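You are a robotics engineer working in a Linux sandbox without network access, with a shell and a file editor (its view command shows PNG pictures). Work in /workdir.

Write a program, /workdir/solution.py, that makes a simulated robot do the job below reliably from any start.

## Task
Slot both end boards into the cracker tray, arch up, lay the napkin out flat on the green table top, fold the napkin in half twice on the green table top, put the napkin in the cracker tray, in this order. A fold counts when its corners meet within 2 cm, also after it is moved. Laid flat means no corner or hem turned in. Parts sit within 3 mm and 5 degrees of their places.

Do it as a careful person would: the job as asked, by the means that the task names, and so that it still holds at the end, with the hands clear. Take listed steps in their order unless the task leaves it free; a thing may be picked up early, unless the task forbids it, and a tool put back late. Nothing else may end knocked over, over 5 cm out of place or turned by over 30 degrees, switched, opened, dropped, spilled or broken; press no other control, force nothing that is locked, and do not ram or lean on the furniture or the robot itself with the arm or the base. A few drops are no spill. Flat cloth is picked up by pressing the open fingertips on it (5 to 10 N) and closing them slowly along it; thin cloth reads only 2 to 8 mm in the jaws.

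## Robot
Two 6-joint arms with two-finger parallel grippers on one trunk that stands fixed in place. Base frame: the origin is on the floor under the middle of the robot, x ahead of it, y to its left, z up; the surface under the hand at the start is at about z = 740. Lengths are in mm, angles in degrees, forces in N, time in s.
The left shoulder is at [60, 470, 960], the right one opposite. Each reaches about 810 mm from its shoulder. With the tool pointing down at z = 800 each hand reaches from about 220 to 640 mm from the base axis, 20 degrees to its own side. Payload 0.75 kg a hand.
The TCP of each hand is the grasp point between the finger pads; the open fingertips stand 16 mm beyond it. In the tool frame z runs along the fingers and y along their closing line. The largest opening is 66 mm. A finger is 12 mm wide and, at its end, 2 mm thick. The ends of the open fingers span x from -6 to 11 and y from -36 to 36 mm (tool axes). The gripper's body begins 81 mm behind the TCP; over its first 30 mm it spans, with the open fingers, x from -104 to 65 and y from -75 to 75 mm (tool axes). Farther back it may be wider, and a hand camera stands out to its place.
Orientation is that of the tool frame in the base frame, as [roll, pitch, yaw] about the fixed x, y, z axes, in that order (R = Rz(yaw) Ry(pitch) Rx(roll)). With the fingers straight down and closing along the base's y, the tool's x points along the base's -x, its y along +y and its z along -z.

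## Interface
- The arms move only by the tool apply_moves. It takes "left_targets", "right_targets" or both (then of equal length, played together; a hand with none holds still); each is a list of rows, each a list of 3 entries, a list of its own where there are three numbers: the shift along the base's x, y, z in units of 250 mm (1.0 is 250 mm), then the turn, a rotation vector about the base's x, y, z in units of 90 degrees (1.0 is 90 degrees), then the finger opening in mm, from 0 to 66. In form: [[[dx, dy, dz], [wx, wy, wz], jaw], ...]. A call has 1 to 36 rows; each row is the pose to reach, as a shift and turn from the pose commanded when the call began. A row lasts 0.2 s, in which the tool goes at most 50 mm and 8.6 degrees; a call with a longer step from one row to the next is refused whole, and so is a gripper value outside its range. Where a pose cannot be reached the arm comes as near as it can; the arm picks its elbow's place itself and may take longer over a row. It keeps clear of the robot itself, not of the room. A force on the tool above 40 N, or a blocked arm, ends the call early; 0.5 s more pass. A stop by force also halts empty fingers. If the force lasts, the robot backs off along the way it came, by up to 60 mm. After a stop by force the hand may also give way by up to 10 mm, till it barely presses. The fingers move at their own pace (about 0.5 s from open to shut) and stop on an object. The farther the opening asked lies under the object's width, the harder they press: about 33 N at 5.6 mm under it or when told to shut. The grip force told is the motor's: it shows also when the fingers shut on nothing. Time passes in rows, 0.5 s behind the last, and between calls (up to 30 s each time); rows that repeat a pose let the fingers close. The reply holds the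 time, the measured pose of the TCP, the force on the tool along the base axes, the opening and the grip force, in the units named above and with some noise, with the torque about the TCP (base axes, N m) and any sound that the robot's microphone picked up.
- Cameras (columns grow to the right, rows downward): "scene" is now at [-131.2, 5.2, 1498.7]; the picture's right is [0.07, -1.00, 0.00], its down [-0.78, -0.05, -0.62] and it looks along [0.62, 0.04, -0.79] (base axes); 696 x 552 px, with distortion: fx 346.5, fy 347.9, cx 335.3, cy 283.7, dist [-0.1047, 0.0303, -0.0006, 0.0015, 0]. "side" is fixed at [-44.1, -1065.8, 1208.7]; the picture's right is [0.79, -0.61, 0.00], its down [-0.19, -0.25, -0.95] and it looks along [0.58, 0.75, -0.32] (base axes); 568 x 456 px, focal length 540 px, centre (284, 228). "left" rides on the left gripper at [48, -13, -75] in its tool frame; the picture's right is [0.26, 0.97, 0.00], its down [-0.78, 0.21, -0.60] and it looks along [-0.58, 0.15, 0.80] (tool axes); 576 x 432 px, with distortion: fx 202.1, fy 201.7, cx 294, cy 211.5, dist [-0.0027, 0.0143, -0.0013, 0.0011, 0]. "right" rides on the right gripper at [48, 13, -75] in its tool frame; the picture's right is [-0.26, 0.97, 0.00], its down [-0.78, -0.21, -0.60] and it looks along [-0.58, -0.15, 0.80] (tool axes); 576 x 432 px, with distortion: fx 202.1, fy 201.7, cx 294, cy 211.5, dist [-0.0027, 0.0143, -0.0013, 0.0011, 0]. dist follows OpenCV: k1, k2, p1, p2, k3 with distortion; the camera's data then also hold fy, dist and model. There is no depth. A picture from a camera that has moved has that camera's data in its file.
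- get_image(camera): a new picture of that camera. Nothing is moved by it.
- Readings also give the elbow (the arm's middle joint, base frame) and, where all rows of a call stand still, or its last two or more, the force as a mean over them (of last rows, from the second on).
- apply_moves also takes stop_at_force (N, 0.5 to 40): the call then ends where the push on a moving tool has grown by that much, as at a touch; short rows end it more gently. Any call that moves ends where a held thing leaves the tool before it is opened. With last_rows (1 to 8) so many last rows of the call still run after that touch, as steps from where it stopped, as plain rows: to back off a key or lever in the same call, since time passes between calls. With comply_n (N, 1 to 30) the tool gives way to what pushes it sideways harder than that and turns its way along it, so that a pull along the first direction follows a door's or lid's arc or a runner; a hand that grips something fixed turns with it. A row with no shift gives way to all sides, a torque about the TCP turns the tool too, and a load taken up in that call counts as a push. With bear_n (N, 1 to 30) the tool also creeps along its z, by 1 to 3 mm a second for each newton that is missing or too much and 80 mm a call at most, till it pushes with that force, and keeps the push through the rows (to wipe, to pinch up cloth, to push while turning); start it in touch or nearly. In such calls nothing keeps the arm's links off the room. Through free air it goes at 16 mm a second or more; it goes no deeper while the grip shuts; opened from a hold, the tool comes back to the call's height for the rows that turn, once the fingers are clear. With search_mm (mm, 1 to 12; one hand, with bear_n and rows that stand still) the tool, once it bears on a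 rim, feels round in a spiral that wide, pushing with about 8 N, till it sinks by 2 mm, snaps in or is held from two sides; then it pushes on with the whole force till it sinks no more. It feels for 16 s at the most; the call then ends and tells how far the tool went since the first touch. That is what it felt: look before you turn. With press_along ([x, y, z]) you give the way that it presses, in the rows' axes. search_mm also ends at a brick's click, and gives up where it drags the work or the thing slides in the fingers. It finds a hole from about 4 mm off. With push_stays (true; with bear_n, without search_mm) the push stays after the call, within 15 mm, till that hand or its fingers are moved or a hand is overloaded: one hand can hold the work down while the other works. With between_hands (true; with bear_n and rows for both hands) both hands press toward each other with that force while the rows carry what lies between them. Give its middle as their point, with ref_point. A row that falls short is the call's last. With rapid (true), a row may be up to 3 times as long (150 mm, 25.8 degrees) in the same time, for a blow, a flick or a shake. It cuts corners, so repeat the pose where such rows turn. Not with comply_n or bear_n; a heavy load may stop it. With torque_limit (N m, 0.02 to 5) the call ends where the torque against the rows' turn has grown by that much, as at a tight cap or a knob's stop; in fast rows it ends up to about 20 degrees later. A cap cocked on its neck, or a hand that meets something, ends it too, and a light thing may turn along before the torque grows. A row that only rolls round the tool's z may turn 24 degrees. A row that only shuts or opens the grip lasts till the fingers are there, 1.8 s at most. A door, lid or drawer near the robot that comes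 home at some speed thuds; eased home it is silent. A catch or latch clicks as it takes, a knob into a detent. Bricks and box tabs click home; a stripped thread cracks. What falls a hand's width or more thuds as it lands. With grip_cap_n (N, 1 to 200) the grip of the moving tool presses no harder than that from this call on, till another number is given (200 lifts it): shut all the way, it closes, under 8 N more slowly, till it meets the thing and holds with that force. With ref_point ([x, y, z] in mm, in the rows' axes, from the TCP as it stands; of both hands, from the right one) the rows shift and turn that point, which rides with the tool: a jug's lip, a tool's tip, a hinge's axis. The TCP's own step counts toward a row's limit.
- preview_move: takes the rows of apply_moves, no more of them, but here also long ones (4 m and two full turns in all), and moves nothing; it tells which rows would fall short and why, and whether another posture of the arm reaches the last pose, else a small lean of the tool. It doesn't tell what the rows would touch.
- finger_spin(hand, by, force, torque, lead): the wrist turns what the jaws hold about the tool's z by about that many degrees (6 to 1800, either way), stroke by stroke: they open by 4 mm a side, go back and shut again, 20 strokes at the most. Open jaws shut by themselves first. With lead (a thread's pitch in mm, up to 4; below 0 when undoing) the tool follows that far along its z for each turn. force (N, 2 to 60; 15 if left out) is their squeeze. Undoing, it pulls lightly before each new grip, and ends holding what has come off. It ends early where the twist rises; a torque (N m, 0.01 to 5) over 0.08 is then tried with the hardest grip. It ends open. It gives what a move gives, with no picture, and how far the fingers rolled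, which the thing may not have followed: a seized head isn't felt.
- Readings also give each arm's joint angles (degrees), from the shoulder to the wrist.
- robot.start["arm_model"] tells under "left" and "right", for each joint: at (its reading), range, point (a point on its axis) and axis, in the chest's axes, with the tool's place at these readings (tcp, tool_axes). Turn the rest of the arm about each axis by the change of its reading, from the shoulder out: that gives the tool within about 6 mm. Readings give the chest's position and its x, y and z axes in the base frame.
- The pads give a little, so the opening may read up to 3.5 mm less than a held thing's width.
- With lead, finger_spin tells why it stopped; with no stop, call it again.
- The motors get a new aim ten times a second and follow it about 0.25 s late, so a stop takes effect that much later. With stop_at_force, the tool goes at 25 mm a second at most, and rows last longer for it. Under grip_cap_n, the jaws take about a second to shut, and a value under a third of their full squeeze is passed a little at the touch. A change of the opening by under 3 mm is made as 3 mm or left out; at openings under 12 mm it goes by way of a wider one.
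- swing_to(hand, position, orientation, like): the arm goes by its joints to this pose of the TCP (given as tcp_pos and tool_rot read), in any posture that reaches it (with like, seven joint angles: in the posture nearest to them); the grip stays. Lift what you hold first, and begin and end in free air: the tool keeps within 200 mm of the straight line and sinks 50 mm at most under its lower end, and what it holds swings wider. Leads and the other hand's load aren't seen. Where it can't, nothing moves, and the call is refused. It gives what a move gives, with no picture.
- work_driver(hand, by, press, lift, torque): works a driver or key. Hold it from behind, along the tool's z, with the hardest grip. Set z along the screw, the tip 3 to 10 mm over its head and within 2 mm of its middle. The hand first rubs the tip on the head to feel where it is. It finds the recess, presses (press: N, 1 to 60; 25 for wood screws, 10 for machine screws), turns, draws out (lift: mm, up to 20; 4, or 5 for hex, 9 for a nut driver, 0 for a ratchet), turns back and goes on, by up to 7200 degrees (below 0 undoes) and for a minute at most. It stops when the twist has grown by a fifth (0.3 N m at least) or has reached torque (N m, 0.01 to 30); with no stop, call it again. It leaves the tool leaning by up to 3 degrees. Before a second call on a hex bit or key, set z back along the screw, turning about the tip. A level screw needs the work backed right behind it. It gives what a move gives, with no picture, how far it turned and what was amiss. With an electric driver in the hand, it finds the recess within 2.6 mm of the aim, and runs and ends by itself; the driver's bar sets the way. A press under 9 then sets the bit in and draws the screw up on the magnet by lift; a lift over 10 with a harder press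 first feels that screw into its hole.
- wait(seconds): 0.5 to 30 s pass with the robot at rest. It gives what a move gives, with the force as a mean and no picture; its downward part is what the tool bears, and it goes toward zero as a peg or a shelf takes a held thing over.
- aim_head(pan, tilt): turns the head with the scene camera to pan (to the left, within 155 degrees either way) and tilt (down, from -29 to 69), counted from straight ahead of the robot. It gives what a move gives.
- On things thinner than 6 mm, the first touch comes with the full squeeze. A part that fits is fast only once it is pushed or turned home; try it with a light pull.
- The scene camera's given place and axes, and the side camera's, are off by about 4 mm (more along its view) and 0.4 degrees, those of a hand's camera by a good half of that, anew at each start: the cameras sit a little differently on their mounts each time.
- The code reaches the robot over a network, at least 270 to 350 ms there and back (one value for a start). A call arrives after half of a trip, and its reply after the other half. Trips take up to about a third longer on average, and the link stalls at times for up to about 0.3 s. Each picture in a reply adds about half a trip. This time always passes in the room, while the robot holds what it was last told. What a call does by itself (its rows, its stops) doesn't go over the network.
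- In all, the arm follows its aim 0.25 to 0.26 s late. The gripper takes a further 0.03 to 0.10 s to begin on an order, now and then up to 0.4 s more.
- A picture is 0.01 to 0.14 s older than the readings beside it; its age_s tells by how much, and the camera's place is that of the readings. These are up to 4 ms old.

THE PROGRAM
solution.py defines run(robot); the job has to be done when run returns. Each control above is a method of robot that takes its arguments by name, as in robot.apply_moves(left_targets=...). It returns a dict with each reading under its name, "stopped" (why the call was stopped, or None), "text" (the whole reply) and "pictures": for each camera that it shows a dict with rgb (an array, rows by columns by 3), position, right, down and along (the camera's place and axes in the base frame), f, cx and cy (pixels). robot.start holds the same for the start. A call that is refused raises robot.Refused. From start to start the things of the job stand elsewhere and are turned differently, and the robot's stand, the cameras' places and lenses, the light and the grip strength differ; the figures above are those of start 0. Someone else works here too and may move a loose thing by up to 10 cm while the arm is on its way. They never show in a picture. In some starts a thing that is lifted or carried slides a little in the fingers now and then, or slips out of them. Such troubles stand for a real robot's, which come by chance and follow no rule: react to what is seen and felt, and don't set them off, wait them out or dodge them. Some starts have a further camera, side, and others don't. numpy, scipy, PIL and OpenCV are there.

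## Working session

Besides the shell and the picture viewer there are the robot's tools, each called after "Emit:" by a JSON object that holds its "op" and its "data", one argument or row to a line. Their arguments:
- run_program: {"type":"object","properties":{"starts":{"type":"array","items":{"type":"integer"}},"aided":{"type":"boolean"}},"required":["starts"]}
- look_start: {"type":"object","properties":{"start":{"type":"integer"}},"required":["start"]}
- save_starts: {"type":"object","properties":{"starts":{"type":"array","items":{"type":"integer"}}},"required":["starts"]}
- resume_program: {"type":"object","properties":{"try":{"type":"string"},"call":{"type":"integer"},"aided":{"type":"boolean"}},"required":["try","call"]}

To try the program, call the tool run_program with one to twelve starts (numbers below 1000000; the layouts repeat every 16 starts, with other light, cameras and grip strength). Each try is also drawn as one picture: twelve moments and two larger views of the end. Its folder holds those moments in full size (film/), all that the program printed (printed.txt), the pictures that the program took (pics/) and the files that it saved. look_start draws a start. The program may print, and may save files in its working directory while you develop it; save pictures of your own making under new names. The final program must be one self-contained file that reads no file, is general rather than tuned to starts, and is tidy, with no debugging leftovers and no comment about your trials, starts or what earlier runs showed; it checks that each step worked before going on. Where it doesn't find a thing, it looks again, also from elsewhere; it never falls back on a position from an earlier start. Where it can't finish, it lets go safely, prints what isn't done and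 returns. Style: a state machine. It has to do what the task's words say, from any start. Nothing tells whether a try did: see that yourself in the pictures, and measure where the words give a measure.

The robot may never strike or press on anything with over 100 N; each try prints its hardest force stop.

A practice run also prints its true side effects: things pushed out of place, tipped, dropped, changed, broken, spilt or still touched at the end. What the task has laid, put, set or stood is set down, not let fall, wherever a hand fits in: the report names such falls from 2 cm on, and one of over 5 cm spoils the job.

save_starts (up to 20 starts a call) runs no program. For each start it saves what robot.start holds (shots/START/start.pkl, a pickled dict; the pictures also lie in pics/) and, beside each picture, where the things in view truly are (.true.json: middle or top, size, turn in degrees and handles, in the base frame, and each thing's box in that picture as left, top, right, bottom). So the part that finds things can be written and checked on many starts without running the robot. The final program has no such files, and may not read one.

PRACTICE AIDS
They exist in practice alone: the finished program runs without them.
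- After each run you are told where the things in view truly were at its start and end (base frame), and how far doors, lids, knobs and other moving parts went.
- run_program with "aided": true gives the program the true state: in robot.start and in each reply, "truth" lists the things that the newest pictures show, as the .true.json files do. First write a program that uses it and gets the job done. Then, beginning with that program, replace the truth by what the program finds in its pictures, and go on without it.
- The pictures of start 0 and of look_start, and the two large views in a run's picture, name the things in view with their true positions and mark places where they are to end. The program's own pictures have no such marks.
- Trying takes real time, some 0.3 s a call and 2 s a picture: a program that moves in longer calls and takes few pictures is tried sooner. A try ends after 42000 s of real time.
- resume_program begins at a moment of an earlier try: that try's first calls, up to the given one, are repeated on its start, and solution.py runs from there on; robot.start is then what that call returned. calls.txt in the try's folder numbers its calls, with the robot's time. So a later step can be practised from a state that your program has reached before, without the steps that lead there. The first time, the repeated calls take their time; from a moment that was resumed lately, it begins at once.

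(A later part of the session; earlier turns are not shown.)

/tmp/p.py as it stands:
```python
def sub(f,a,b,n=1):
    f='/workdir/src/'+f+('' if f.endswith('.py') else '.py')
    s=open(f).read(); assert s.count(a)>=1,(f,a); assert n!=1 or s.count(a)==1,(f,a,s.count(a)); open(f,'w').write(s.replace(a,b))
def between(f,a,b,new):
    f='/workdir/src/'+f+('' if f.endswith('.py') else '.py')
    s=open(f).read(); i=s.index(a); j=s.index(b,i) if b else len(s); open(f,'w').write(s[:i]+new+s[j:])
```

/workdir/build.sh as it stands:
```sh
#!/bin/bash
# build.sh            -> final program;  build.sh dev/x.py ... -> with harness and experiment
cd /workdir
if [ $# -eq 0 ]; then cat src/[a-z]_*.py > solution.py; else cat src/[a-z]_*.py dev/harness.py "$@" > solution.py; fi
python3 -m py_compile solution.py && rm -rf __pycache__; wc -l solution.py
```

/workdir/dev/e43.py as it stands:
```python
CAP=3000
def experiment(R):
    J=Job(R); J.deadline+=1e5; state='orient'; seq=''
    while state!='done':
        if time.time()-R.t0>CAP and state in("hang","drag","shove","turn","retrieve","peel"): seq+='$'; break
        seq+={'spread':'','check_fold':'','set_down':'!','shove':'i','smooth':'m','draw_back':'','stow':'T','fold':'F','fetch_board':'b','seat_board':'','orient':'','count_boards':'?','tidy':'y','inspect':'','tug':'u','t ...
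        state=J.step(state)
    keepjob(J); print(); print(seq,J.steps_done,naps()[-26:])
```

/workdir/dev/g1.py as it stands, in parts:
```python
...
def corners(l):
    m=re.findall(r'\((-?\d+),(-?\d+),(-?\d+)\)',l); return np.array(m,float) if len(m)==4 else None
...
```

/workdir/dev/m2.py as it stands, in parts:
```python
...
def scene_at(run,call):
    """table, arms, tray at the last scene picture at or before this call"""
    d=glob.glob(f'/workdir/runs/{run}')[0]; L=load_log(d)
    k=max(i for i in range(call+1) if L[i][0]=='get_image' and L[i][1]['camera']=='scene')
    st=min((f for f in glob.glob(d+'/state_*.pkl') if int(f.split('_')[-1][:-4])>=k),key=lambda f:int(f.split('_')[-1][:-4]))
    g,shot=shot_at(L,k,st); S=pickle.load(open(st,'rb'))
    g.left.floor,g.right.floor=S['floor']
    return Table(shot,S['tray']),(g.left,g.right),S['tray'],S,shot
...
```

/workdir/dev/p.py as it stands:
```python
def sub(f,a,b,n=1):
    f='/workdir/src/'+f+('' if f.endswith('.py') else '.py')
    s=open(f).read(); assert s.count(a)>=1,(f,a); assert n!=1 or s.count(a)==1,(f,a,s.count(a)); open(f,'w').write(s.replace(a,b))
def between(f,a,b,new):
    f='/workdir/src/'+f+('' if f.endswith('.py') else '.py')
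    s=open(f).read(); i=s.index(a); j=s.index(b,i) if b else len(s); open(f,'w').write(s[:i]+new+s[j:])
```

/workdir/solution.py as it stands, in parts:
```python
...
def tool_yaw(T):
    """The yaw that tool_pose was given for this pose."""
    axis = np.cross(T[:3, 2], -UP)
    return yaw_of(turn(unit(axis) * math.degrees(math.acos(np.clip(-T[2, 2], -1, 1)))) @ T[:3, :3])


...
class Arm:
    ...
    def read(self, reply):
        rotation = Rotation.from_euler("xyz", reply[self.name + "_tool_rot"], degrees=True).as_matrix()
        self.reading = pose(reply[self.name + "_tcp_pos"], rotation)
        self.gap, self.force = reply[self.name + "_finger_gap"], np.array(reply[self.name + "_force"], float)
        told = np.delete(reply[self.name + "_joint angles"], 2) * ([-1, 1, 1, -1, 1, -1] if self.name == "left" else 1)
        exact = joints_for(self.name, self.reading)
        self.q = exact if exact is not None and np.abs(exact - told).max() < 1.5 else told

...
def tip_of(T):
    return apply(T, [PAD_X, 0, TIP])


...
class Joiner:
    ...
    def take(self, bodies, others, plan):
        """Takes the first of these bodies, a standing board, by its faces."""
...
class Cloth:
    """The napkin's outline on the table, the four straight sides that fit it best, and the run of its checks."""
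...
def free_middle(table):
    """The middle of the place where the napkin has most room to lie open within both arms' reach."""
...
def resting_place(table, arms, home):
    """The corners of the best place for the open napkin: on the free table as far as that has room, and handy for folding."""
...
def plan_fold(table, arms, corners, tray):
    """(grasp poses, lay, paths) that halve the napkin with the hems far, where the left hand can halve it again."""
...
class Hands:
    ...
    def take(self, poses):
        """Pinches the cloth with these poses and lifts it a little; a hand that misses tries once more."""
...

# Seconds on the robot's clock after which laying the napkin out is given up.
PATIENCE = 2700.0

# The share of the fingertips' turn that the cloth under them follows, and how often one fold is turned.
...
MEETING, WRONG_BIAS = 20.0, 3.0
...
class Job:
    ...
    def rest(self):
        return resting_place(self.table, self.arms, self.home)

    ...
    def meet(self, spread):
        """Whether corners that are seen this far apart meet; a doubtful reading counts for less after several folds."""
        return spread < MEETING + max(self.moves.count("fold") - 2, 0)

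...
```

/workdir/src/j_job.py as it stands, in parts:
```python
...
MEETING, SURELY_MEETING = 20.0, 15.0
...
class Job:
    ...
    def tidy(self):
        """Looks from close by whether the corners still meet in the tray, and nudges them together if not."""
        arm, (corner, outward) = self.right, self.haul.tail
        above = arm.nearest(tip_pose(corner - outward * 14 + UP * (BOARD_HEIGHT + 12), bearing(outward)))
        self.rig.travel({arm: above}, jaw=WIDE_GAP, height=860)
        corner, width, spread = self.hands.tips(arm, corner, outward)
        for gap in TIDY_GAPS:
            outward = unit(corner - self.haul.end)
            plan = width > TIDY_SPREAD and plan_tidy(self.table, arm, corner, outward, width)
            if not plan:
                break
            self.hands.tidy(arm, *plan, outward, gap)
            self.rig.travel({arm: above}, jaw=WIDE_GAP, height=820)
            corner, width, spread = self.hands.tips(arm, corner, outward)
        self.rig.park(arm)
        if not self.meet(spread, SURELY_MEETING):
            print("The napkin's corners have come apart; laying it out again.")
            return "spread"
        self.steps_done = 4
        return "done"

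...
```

View /workdir/v/a.png

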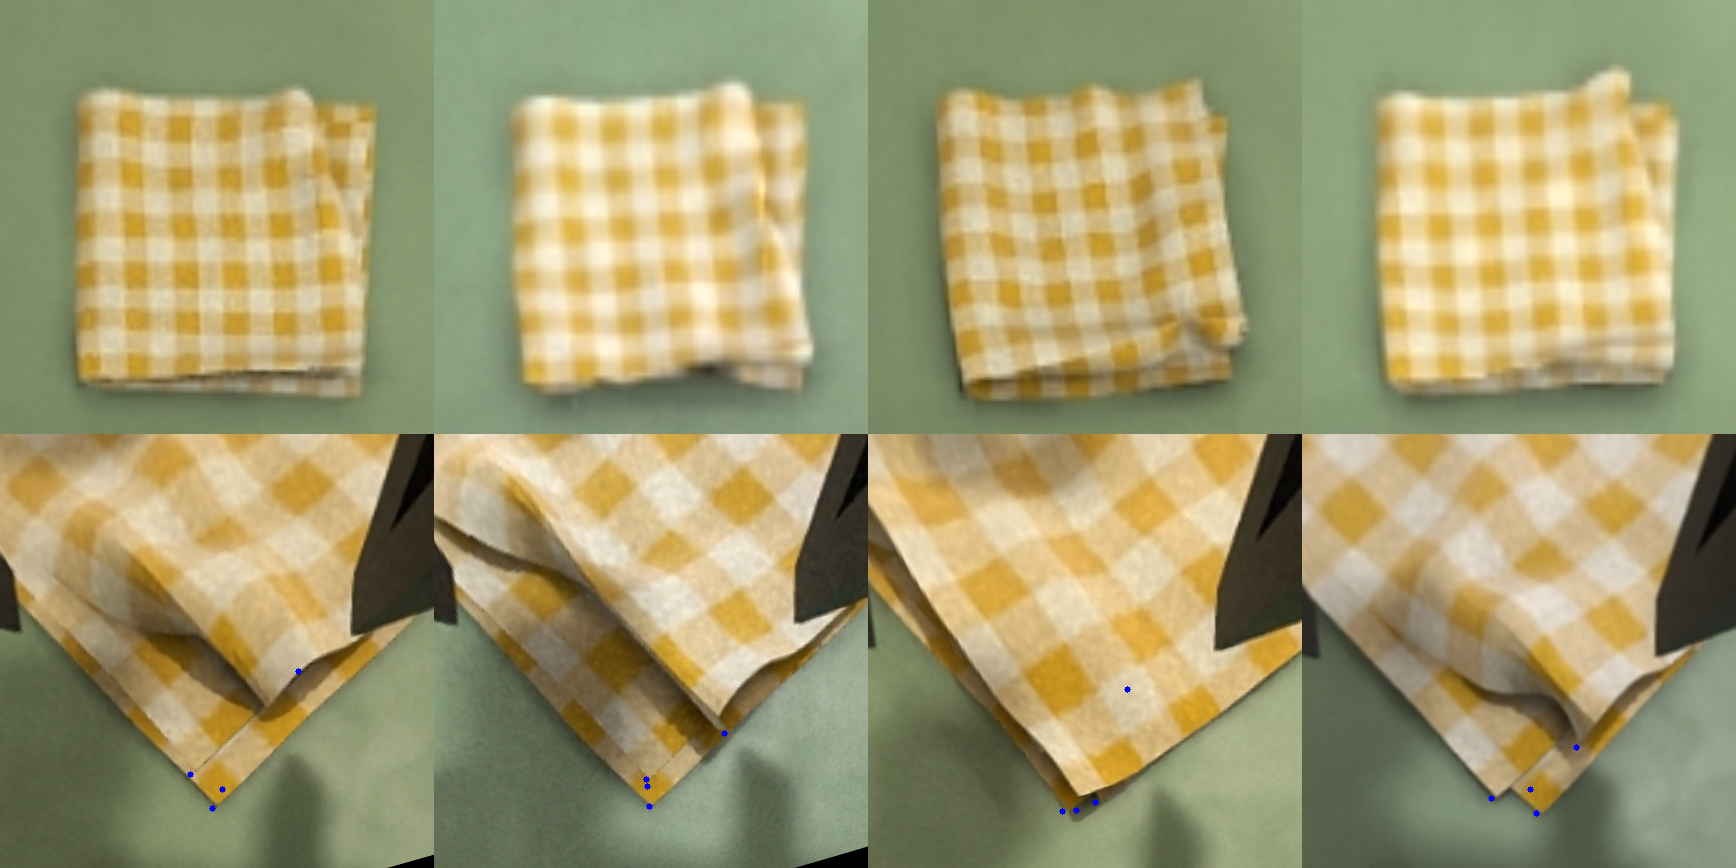

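```bash
cd /workdir/dev; python3 - <<'EOF'
from p import *
sub('j_job','''# Seconds on the robot's clock after which laying the napkin out is given up.
PATIENCE = 3600.0
''','''# Seconds on the robot's clock after which laying the napkin out is given up, and those that laying it out anew may take.
PATIENCE, ONE_ROUND = 3600.0, 700.0
''')
sub('j_job','''        if not self.meet(spread, SURELY_MEETING):
''','''        if not self.meet(spread, SURELY_MEETING if self.rig.time + ONE_ROUND < self.deadline else MEETING):
''')
EOF
cd .. && ./build.sh dev/trace.py dev/e43.py && cd dev && timeout 500 python3 dry4.py 2>&1 | tail -5 | cut -c1-300; cat > n10.py <<'EOF'
from m2 import *
import time
for run in ('100_start1281','100_start1345','098_start1009','100_start1265','100_start1329','100_start1255','099_start1135','100_start1260'):
    T=open('/workdir/runs/'+run+'/dev.txt').read().split('\n')
    k=[int(x[1:].split()[0]) for x in T if '===== fold' in x][0]
    table,arms,tray,S,shot=scene_at(run,k); c=Cloth(table); left,right=arms
    p=plan_fold(table,arms,c.corners,tray); rest=resting_place(table,arms,free_middle(table))
    print(run,p and [(a.name,tip_of(T)[:2].round(),round(tool_yaw(T))) for a,T in p[0].items()],p and p[1].end,'rest',rest[:,:2].round().tolist(),'was',c.corners[0,:2].round())
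EOF
python3 n10.py; cd ..; ./build.sh; diff <(cat src_097/[a-z]_*.py) solution.py | grep '^[<>]' | cut -c1-170 | head -150
```

```text
3227 solution.py
orient; spread; turn bias; spread; fold; check fold; aim; check fold; aim; check fold; aim; check fold; gather; check fold; iron; check fold; iron; check fold; gather; check fold; stow; inspect; The napkin is not all in the tray; laying it out again.
spread; peel; spread; hang; spread; calls 167 sim 363 real 17

 113 lines; ['[11 t28 r7] lay end [350. 194.] line 90 travel [-1.  0.] run 225', '[159 t341 r17] lay end [590. 206.] line 80 travel [ 1.  -0.2] run 360  l [581. 359.] yaw -100 lean 0 r [530.  65.] yaw -100 lean 40 askew']
100_start1281 [('left', array([457., 299.]), -88), ('right', array([465.,  -8.]), -76)] [360. 194. 740.] rest [[291.0, -27.0], [637.0, -27.0], [637.0, 319.0], [291.0, 319.0]] was [294. -33.]
100_start1345 [('left', array([458., 300.]), -90), ('right', array([456.,  -5.]), -78)] [360. 194. 740.] rest [[293.0, -15.0], [639.0, -15.0], [639.0, 331.0], [293.0, 331.0]] was [282. -27.]
098_start1009 [('left', array([469., 323.]), -90), ('right', array([467.,   9.]), 90)] [360. 194. 740.] rest [[305.0, -3.0], [651.0, -3.0], [651.0, 343.0], [305.0, 343.0]] was [296.  -9.]
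100_start1265 [('left', array([468., 321.]), -91), ('right', array([463.,  12.]), -79)] [360. 194. 740.] rest [[301.0, -15.0], [647.0, -15.0], [647.0, 331.0], [301.0, 331.0]] was [294.  -8.]
100_start1329 [('left', array([467., 313.]), -90), ('right', array([465.,   7.]), -78)] [360. 194. 740.] rest [[301.0, -15.0], [647.0, -15.0], [647.0, 331.0], [301.0, 331.0]] was [293. -18.]
100_start1255 [('left', array([494., 205.]), -90), ('right', array([ 492., -103.]), -90)] [370. 122. 740.] rest [[319.0, -123.0], [665.0, -123.0], [665.0, 223.0], [319.0, 223.0]] was [ 319. -121.]
099_start1135 [('left', array([423., 322.]), -91), ('right', array([417.,   7.]), -91)] [290. 218. 740.] rest [[253.0, -15.0], [599.0, -15.0], [599.0, 331.0], [253.0, 331.0]] was [244.  -8.]
100_start1260 [('left', array([440., 205.]), -90), ('right', array([ 440., -108.]), -90)] [300. 110. 740.] rest [[269.0, -123.0], [615.0, -123.0], [615.0, 223.0], [269.0, 223.0]] was [ 265. -122.]
3078 solution.py
<         return self.share > 0.8 and self.lengths.min() > 260 and self.blunt.max() < 45
>         return self.share > 0.8 and self.lengths.min() > 260 and self.blunt.max() < 58 * self.share
> def hangs_whole(shot, ends):
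>     """Whether the napkin is seen to hang down by its whole length between these two points."""
>     curtain = np.linspace(*ends, 31)[:, None] - UP * np.arange(60, SIDE - 39, 5.0)[:, None]
>     return np.mean(shot.sample(shot.red, shot.pixels(curtain.reshape(-1, 3))[None]) > 0.095) > 0.8
> 
> 
<     edge = cloth & ~grown(cloth, -1) & grown(np.pad(shot.clear(pixels)[2:-2, 2:-2], 2), -12)
<     surround = np.where(edge, cv2.GaussianBlur(cloth.astype(np.float32), (0, 0), 8), 1)
<     near = np.linalg.norm(points - points[cloth][ahead[cloth].argmax()], axis=2) < 55
<     sharp = near & (surround < 0.4) & (surround == ndimage.minimum_filter(surround, 31))
>     clear = grown(np.pad(shot.clear(pixels)[2:-2, 2:-2], 2), -3)
>     edge = cloth & ~grown(cloth, -1) & grown(clear, -9)
>     surround = np.where(edge, cv2.GaussianBlur((cloth | ~clear).astype(np.float32), (0, 0), 8), 1)
>     behind = np.linalg.norm(points - points[cloth][ahead[cloth].argmax()], axis=2)
>     sharp = (surround < np.select([behind < 22, behind < 55], [0.4, 0.36])) & (surround == ndimage.minimum_filter(surround, 31))
<         sharp.flat[np.where(cloth & near, ahead + slant * aside, -np.inf).argmax()] = True
>         sharp.flat[np.where(cloth & (behind < 55), ahead + slant * aside, -np.inf).argmax()] = True
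< HALF_DIAGONAL, GATHER_DEPTH, LONGEST_TWIST = SIDE / 4 * math.sqrt(2), 7.0, 120.0
> HALF_DIAGONAL, GATHER_DEPTH = SIDE / 4 * math.sqrt(2), 7.0
> 
> # The longest turn of the fingertips on the folded napkin, and the share of it that the cloth follows.
> LONGEST_TWIST, TWIST_YIELD = 120.0, 0.72
< def openings(table, home, way, span):
> def openings(table, home, way, span, whole):
<     Where there is room in front of the table, a whole hem that leads may also be left hanging over the edge.
>     Where there is room in front of the table, the leading hem may also be left hanging over the edge, but only if the
>     napkin hangs at its whole length, so that enough of it comes to lie on the table to hold it.
<     if way > 0 and span > WHOLE_SPAN - 33 and table.edge - OVERHANG > NEAREST_TOUCH - 10:
>     if way > 0 and whole and span > WHOLE_SPAN - 33 and table.edge - OVERHANG > NEAREST_TOUCH - 10:
< def plan_opening(table, pair, home, way):
> def plan_opening(table, pair, home, way, whole):
<         plan = best_lay(openings(table, home, way, pair.span),
>         plan = best_lay(openings(table, home, way, pair.span, whole),
<     lay_cost = {way: min(cost for cost, _ in openings(table, home, way, WHOLE_SPAN)) for way in (1, -1)}
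>     lay_cost = {way: min(cost for cost, _ in openings(table, home, way, WHOLE_SPAN, cloth.share > 0.6)) for way in (1, -1)}
<     """The best (cost, poses) to pinch a line across the napkin near both ends, with wrist roll to spare in the left hand."""
>     """The best (cost, poses) to pinch a line across the napkin near both ends.
> 
>     The left hand is turned so that it has wrist roll to spare, and the right one alike if it can be.
>     """
<         options[arm] = [(cost + (skew / 15) ** 2, T) for skew in (0, -12, 12, -24, 24, -36, 36) for cost, T in table.stances(
<             arm, end + sign * inward * (HEM_INSET + PINCH_GAP / 2 * math.sin(math.radians(abs(skew)))), bearing(inward) + 90 + skew)
<             if sign < 0 or T[:3, 0] @ inward > 0]
>         stances = [(cost + (skew / 15) ** 2, T) for skew in (0, -12, 12, -24, 24, -36, 36) for cost, T in table.stances(
>             arm, end + sign * inward * (HEM_INSET + PINCH_GAP / 2 * math.sin(math.radians(abs(skew)))), bearing(inward) + 90 + skew)]
>         options[arm] = [(cost + 3 * (T[:3, 0] @ inward < 0), T) for cost, T in stances if sign < 0 or T[:3, 0] @ inward > 0]
> def aim_at_tray(table, arms, centre, tray):
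>     """The way for the folded napkin's closed corner to point: to the tray, or as near that as lets the right hand take it."""
>     toward = Haul(tray, centre).direction
>     for off in (0, -8, 8, -16, 16, -24, 24):
>         ways = (rot_z(off + error) @ toward for error in (-7, 7))
>         if all(plan_bite(table, arms, centre, centre + HALF_DIAGONAL * way, way, tray) for way in ways):
>             return rot_z(off) @ toward
>     return toward
> 
> 
<     centre, places, found = cloth.corners.mean(axis=0), [], []
<     for shift in itertools.product(range(-30, 31, 6), range(-30, 31, 6), [0]):
<         direction = Haul(tray, centre + shift).direction
<         corners = centre + shift + HALF_DIAGONAL * np.array([heading(bearing(direction) + 90 * k) for k in range(4)])
>     centre, found = cloth.corners.mean(axis=0), []
> 
>     def cost(shift):
>         toward = bearing(Haul(tray, centre + shift).direction)
>         corners = centre + shift + HALF_DIAGONAL * np.array([heading(toward + 90 * k) for k in range(4)])
<         places.append((np.dot(table.crowding(corners, 8, table.near + 6), [0.2, 0.2]) + max(gap / 90, -gap / 8) ** 2
<                        + (np.linalg.norm(shift) / 28) ** 2, np.array(shift), wrap(bearing(direction) - bearing(outward))))
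<     _, shift, angle = min(places, key=lambda place: place[0])
<     angle = max(wrap(angle + 120) - 120, -LONGEST_TWIST)
>         return (sum(table.crowding(corners, 8, table.near + 6)) / 5 + max(gap / 90, -gap / 8) ** 2 + (np.linalg.norm(shift) / 28) ** 2
>                 + (max(math.dist(corners[0, :2], SHOULDER["right"][:2]) - 600, 0) / 22) ** 2)
> 
>     shift = np.array(min(itertools.product(range(-30, 31, 6), range(-30, 31, 6), [0]), key=cost))
>     angle = wrap(bearing(aim_at_tray(table, arms, centre + shift, tray)) - bearing(outward) + 120) - 120
>     angle = max(angle / TWIST_YIELD, -LONGEST_TWIST)
> def plan_bite(table, arms, centre, corner, outward, tray):
>     """Poses in which the left hand pins the folded napkin and the right takes this corner to draw it into the tray; or None."""
>     return plan_straddle(table, *arms, corner, outward, lambda T: Haul(tray, centre).path(arms[1], T))
> 
> 
< TIDY_SPREAD, TIDY_GAPS = 18.0, (14.0, 12.0, 10.0, 6.0, 6.0)
> TIDY_SPREAD, TIDY_GAPS = 16.0, (14.0, 12.0, 10.0, 6.0, 6.0)
< # Seconds on the robot's clock after which laying the napkin out is given up.
< PATIENCE = 2700.0
> # Seconds on the robot's clock after which laying the napkin out is given up, and those that laying it out anew may take.
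> PATIENCE, ONE_ROUND = 3600.0, 700.0
> 
> # How often one fold is turned toward the tray.
> MOST_TWISTS = 8
< # The share of the fingertips' turn that the cloth under them follows, and how often one fold is turned.
< TWIST_YIELD, MOST_TWISTS = 0.72, 6
> # The hand camera's readings up to which the corners of a fold meet, on the table and at the last look in the tray.
> MEETING, SURELY_MEETING = 20.0, 15.0
< # The hand camera's reading up to which the corners of a fold meet, and the skew from which a flat napkin is turned.
< MEETING, WRONG_BIAS = 20.0, 3.0
> # The skew from which a flat napkin is turned before it is folded.
> WRONG_BIAS = 3.0
<     "count_boards": (24, "count_boards"), "spread": (80, "set_down"), "drag": (14, "set_down"), "peel": (8, "set_down"),
<     "hang": (22, "set_down"), "turn": (24, "set_down"), "shove": (24, "set_down"), "draw_back": (24, "set_down"),
<     "tug": (24, "set_down"), "smooth": (16, "set_down"), "turn_bias": (16, "set_down"), "fold": (8, "set_down"),
<     "check_fold": (99, "set_down"), "aim": (40, "set_down"), "gather": (18, "set_down"), "iron": (18, "set_down"),
<     "stow": (10, "set_down"), "inspect": (10, "inspect"), "tidy": (8, "inspect"),
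>     "count_boards": (24, "count_boards"), "spread": (140, "set_down"), "drag": (16, "set_down"), "peel": (10, "set_down"),
>     "hang": (32, "set_down"), "turn": (30, "set_down"), "shove": (44, "set_down"), "draw_back": (64, "set_down"),
>     "tug": (64, "set_down"), "smooth": (24, "set_down"), "turn_bias": (20, "set_down"), "fold": (10, "set_down"),
>     "check_fold": (150, "set_down"), "aim": (64, "set_down"), "gather": (24, "set_down"), "iron": (20, "set_down"),
>     "stow": (10, "set_down"), "inspect": (12, "inspect"), "tidy": (10, "inspect"),
>         if np.linalg.norm(cloth.middle - self.home) > 130 and not self.just("drag", "drag", "drag"):
>             return "drag"
<         if np.linalg.norm(cloth.middle - self.goal) > 130:
<         lay, paths = plan_opening(self.table, self.pair(), self.home, way)
>         whole = hangs_whole(self.rig.look(), (self.left.tip, self.right.tip))
>         lay, paths = plan_opening(self.table, self.pair(), self.home, way, whole)
<         return "draw_back" if lay.over_edge else "spread"
>         if not lay.over_edge:
>             return "spread"
>         self.note("shove")
>         return "draw_back"
<         _, cloth = self.view_napkin()
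>         table, cloth = self.view_napkin()
<         astray = Haul(self.tray_pose, cloth.middle).direction @ outward < math.cos(math.radians(22))
<         if self.aims < MOST_TWISTS and (astray or tray_distance(self.tray_pose, corner) < 22):
>         tray, middle = self.tray_pose, cloth.middle
>         astray = aim_at_tray(table, self.arms, middle, tray) @ outward < math.cos(math.radians(22)) or tray_distance(tray, corner) < 22
>         if self.aims < MOST_TWISTS and (astray or not plan_bite(table, self.arms, middle, corner, outward, tray)):
<         if not self.meet(self.hands.gather(poses, self.right, self.left, corner, outward, NEAT_SPREAD + slack) - slack):
>         if not self.meet(self.hands.gather(poses, self.right, self.left, corner, outward, NEAT_SPREAD + slack), MEETING + slack):
<     def meet(self, spread):
>     def meet(self, spread, limit):
<         return spread < MEETING + max(self.moves.count("fold") - 2, 0)
>         return spread < limit + max(self.moves.count("fold") - 2, 0)
<         poses = plan_straddle(self.table, self.left, arm, corner, outward, lambda T: Haul(self.tray_pose, middle).path(arm, T))
>         poses = plan_bite(self.table, self.arms, middle, corner, outward, self.tray_pose)
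<             return "aim" if self.aims < MOST_TWISTS else "spread"
>             return "spread"
<         if not self.meet(spread):
>         if not self.meet(spread, SURELY_MEETING if self.rig.time + ONE_ROUND < self.deadline else MEETING):
```

```bash
cd /workdir/dev; python3 - <<'EOF'
from p import *
sub('j_job','"spread": (140, "set_down"), "drag": (16, "set_down"), "peel": (10, "set_down"),','"spread": (180, "set_down"), "drag": (36, "set_down"), "peel": (18, "set_down"),')
sub('j_job','"hang": (32, "set_down")','"hang": (56, "set_down")')
EOF
cd ..; ./build.sh; cp solution.py solution_101.py; cp -r src src_101; grep -nE 'truth|pickle|open\(|import ' solution.py | head -20
```

```text
3078 solution.py
2:import itertools
3:import math
5:import cv2
6:import numpy as np
7:from scipy import ndimage, spatial
8:from scipy.sparse import csgraph
9:from scipy.spatial.transform import Rotation
1590:    def nearly_open(self):
```

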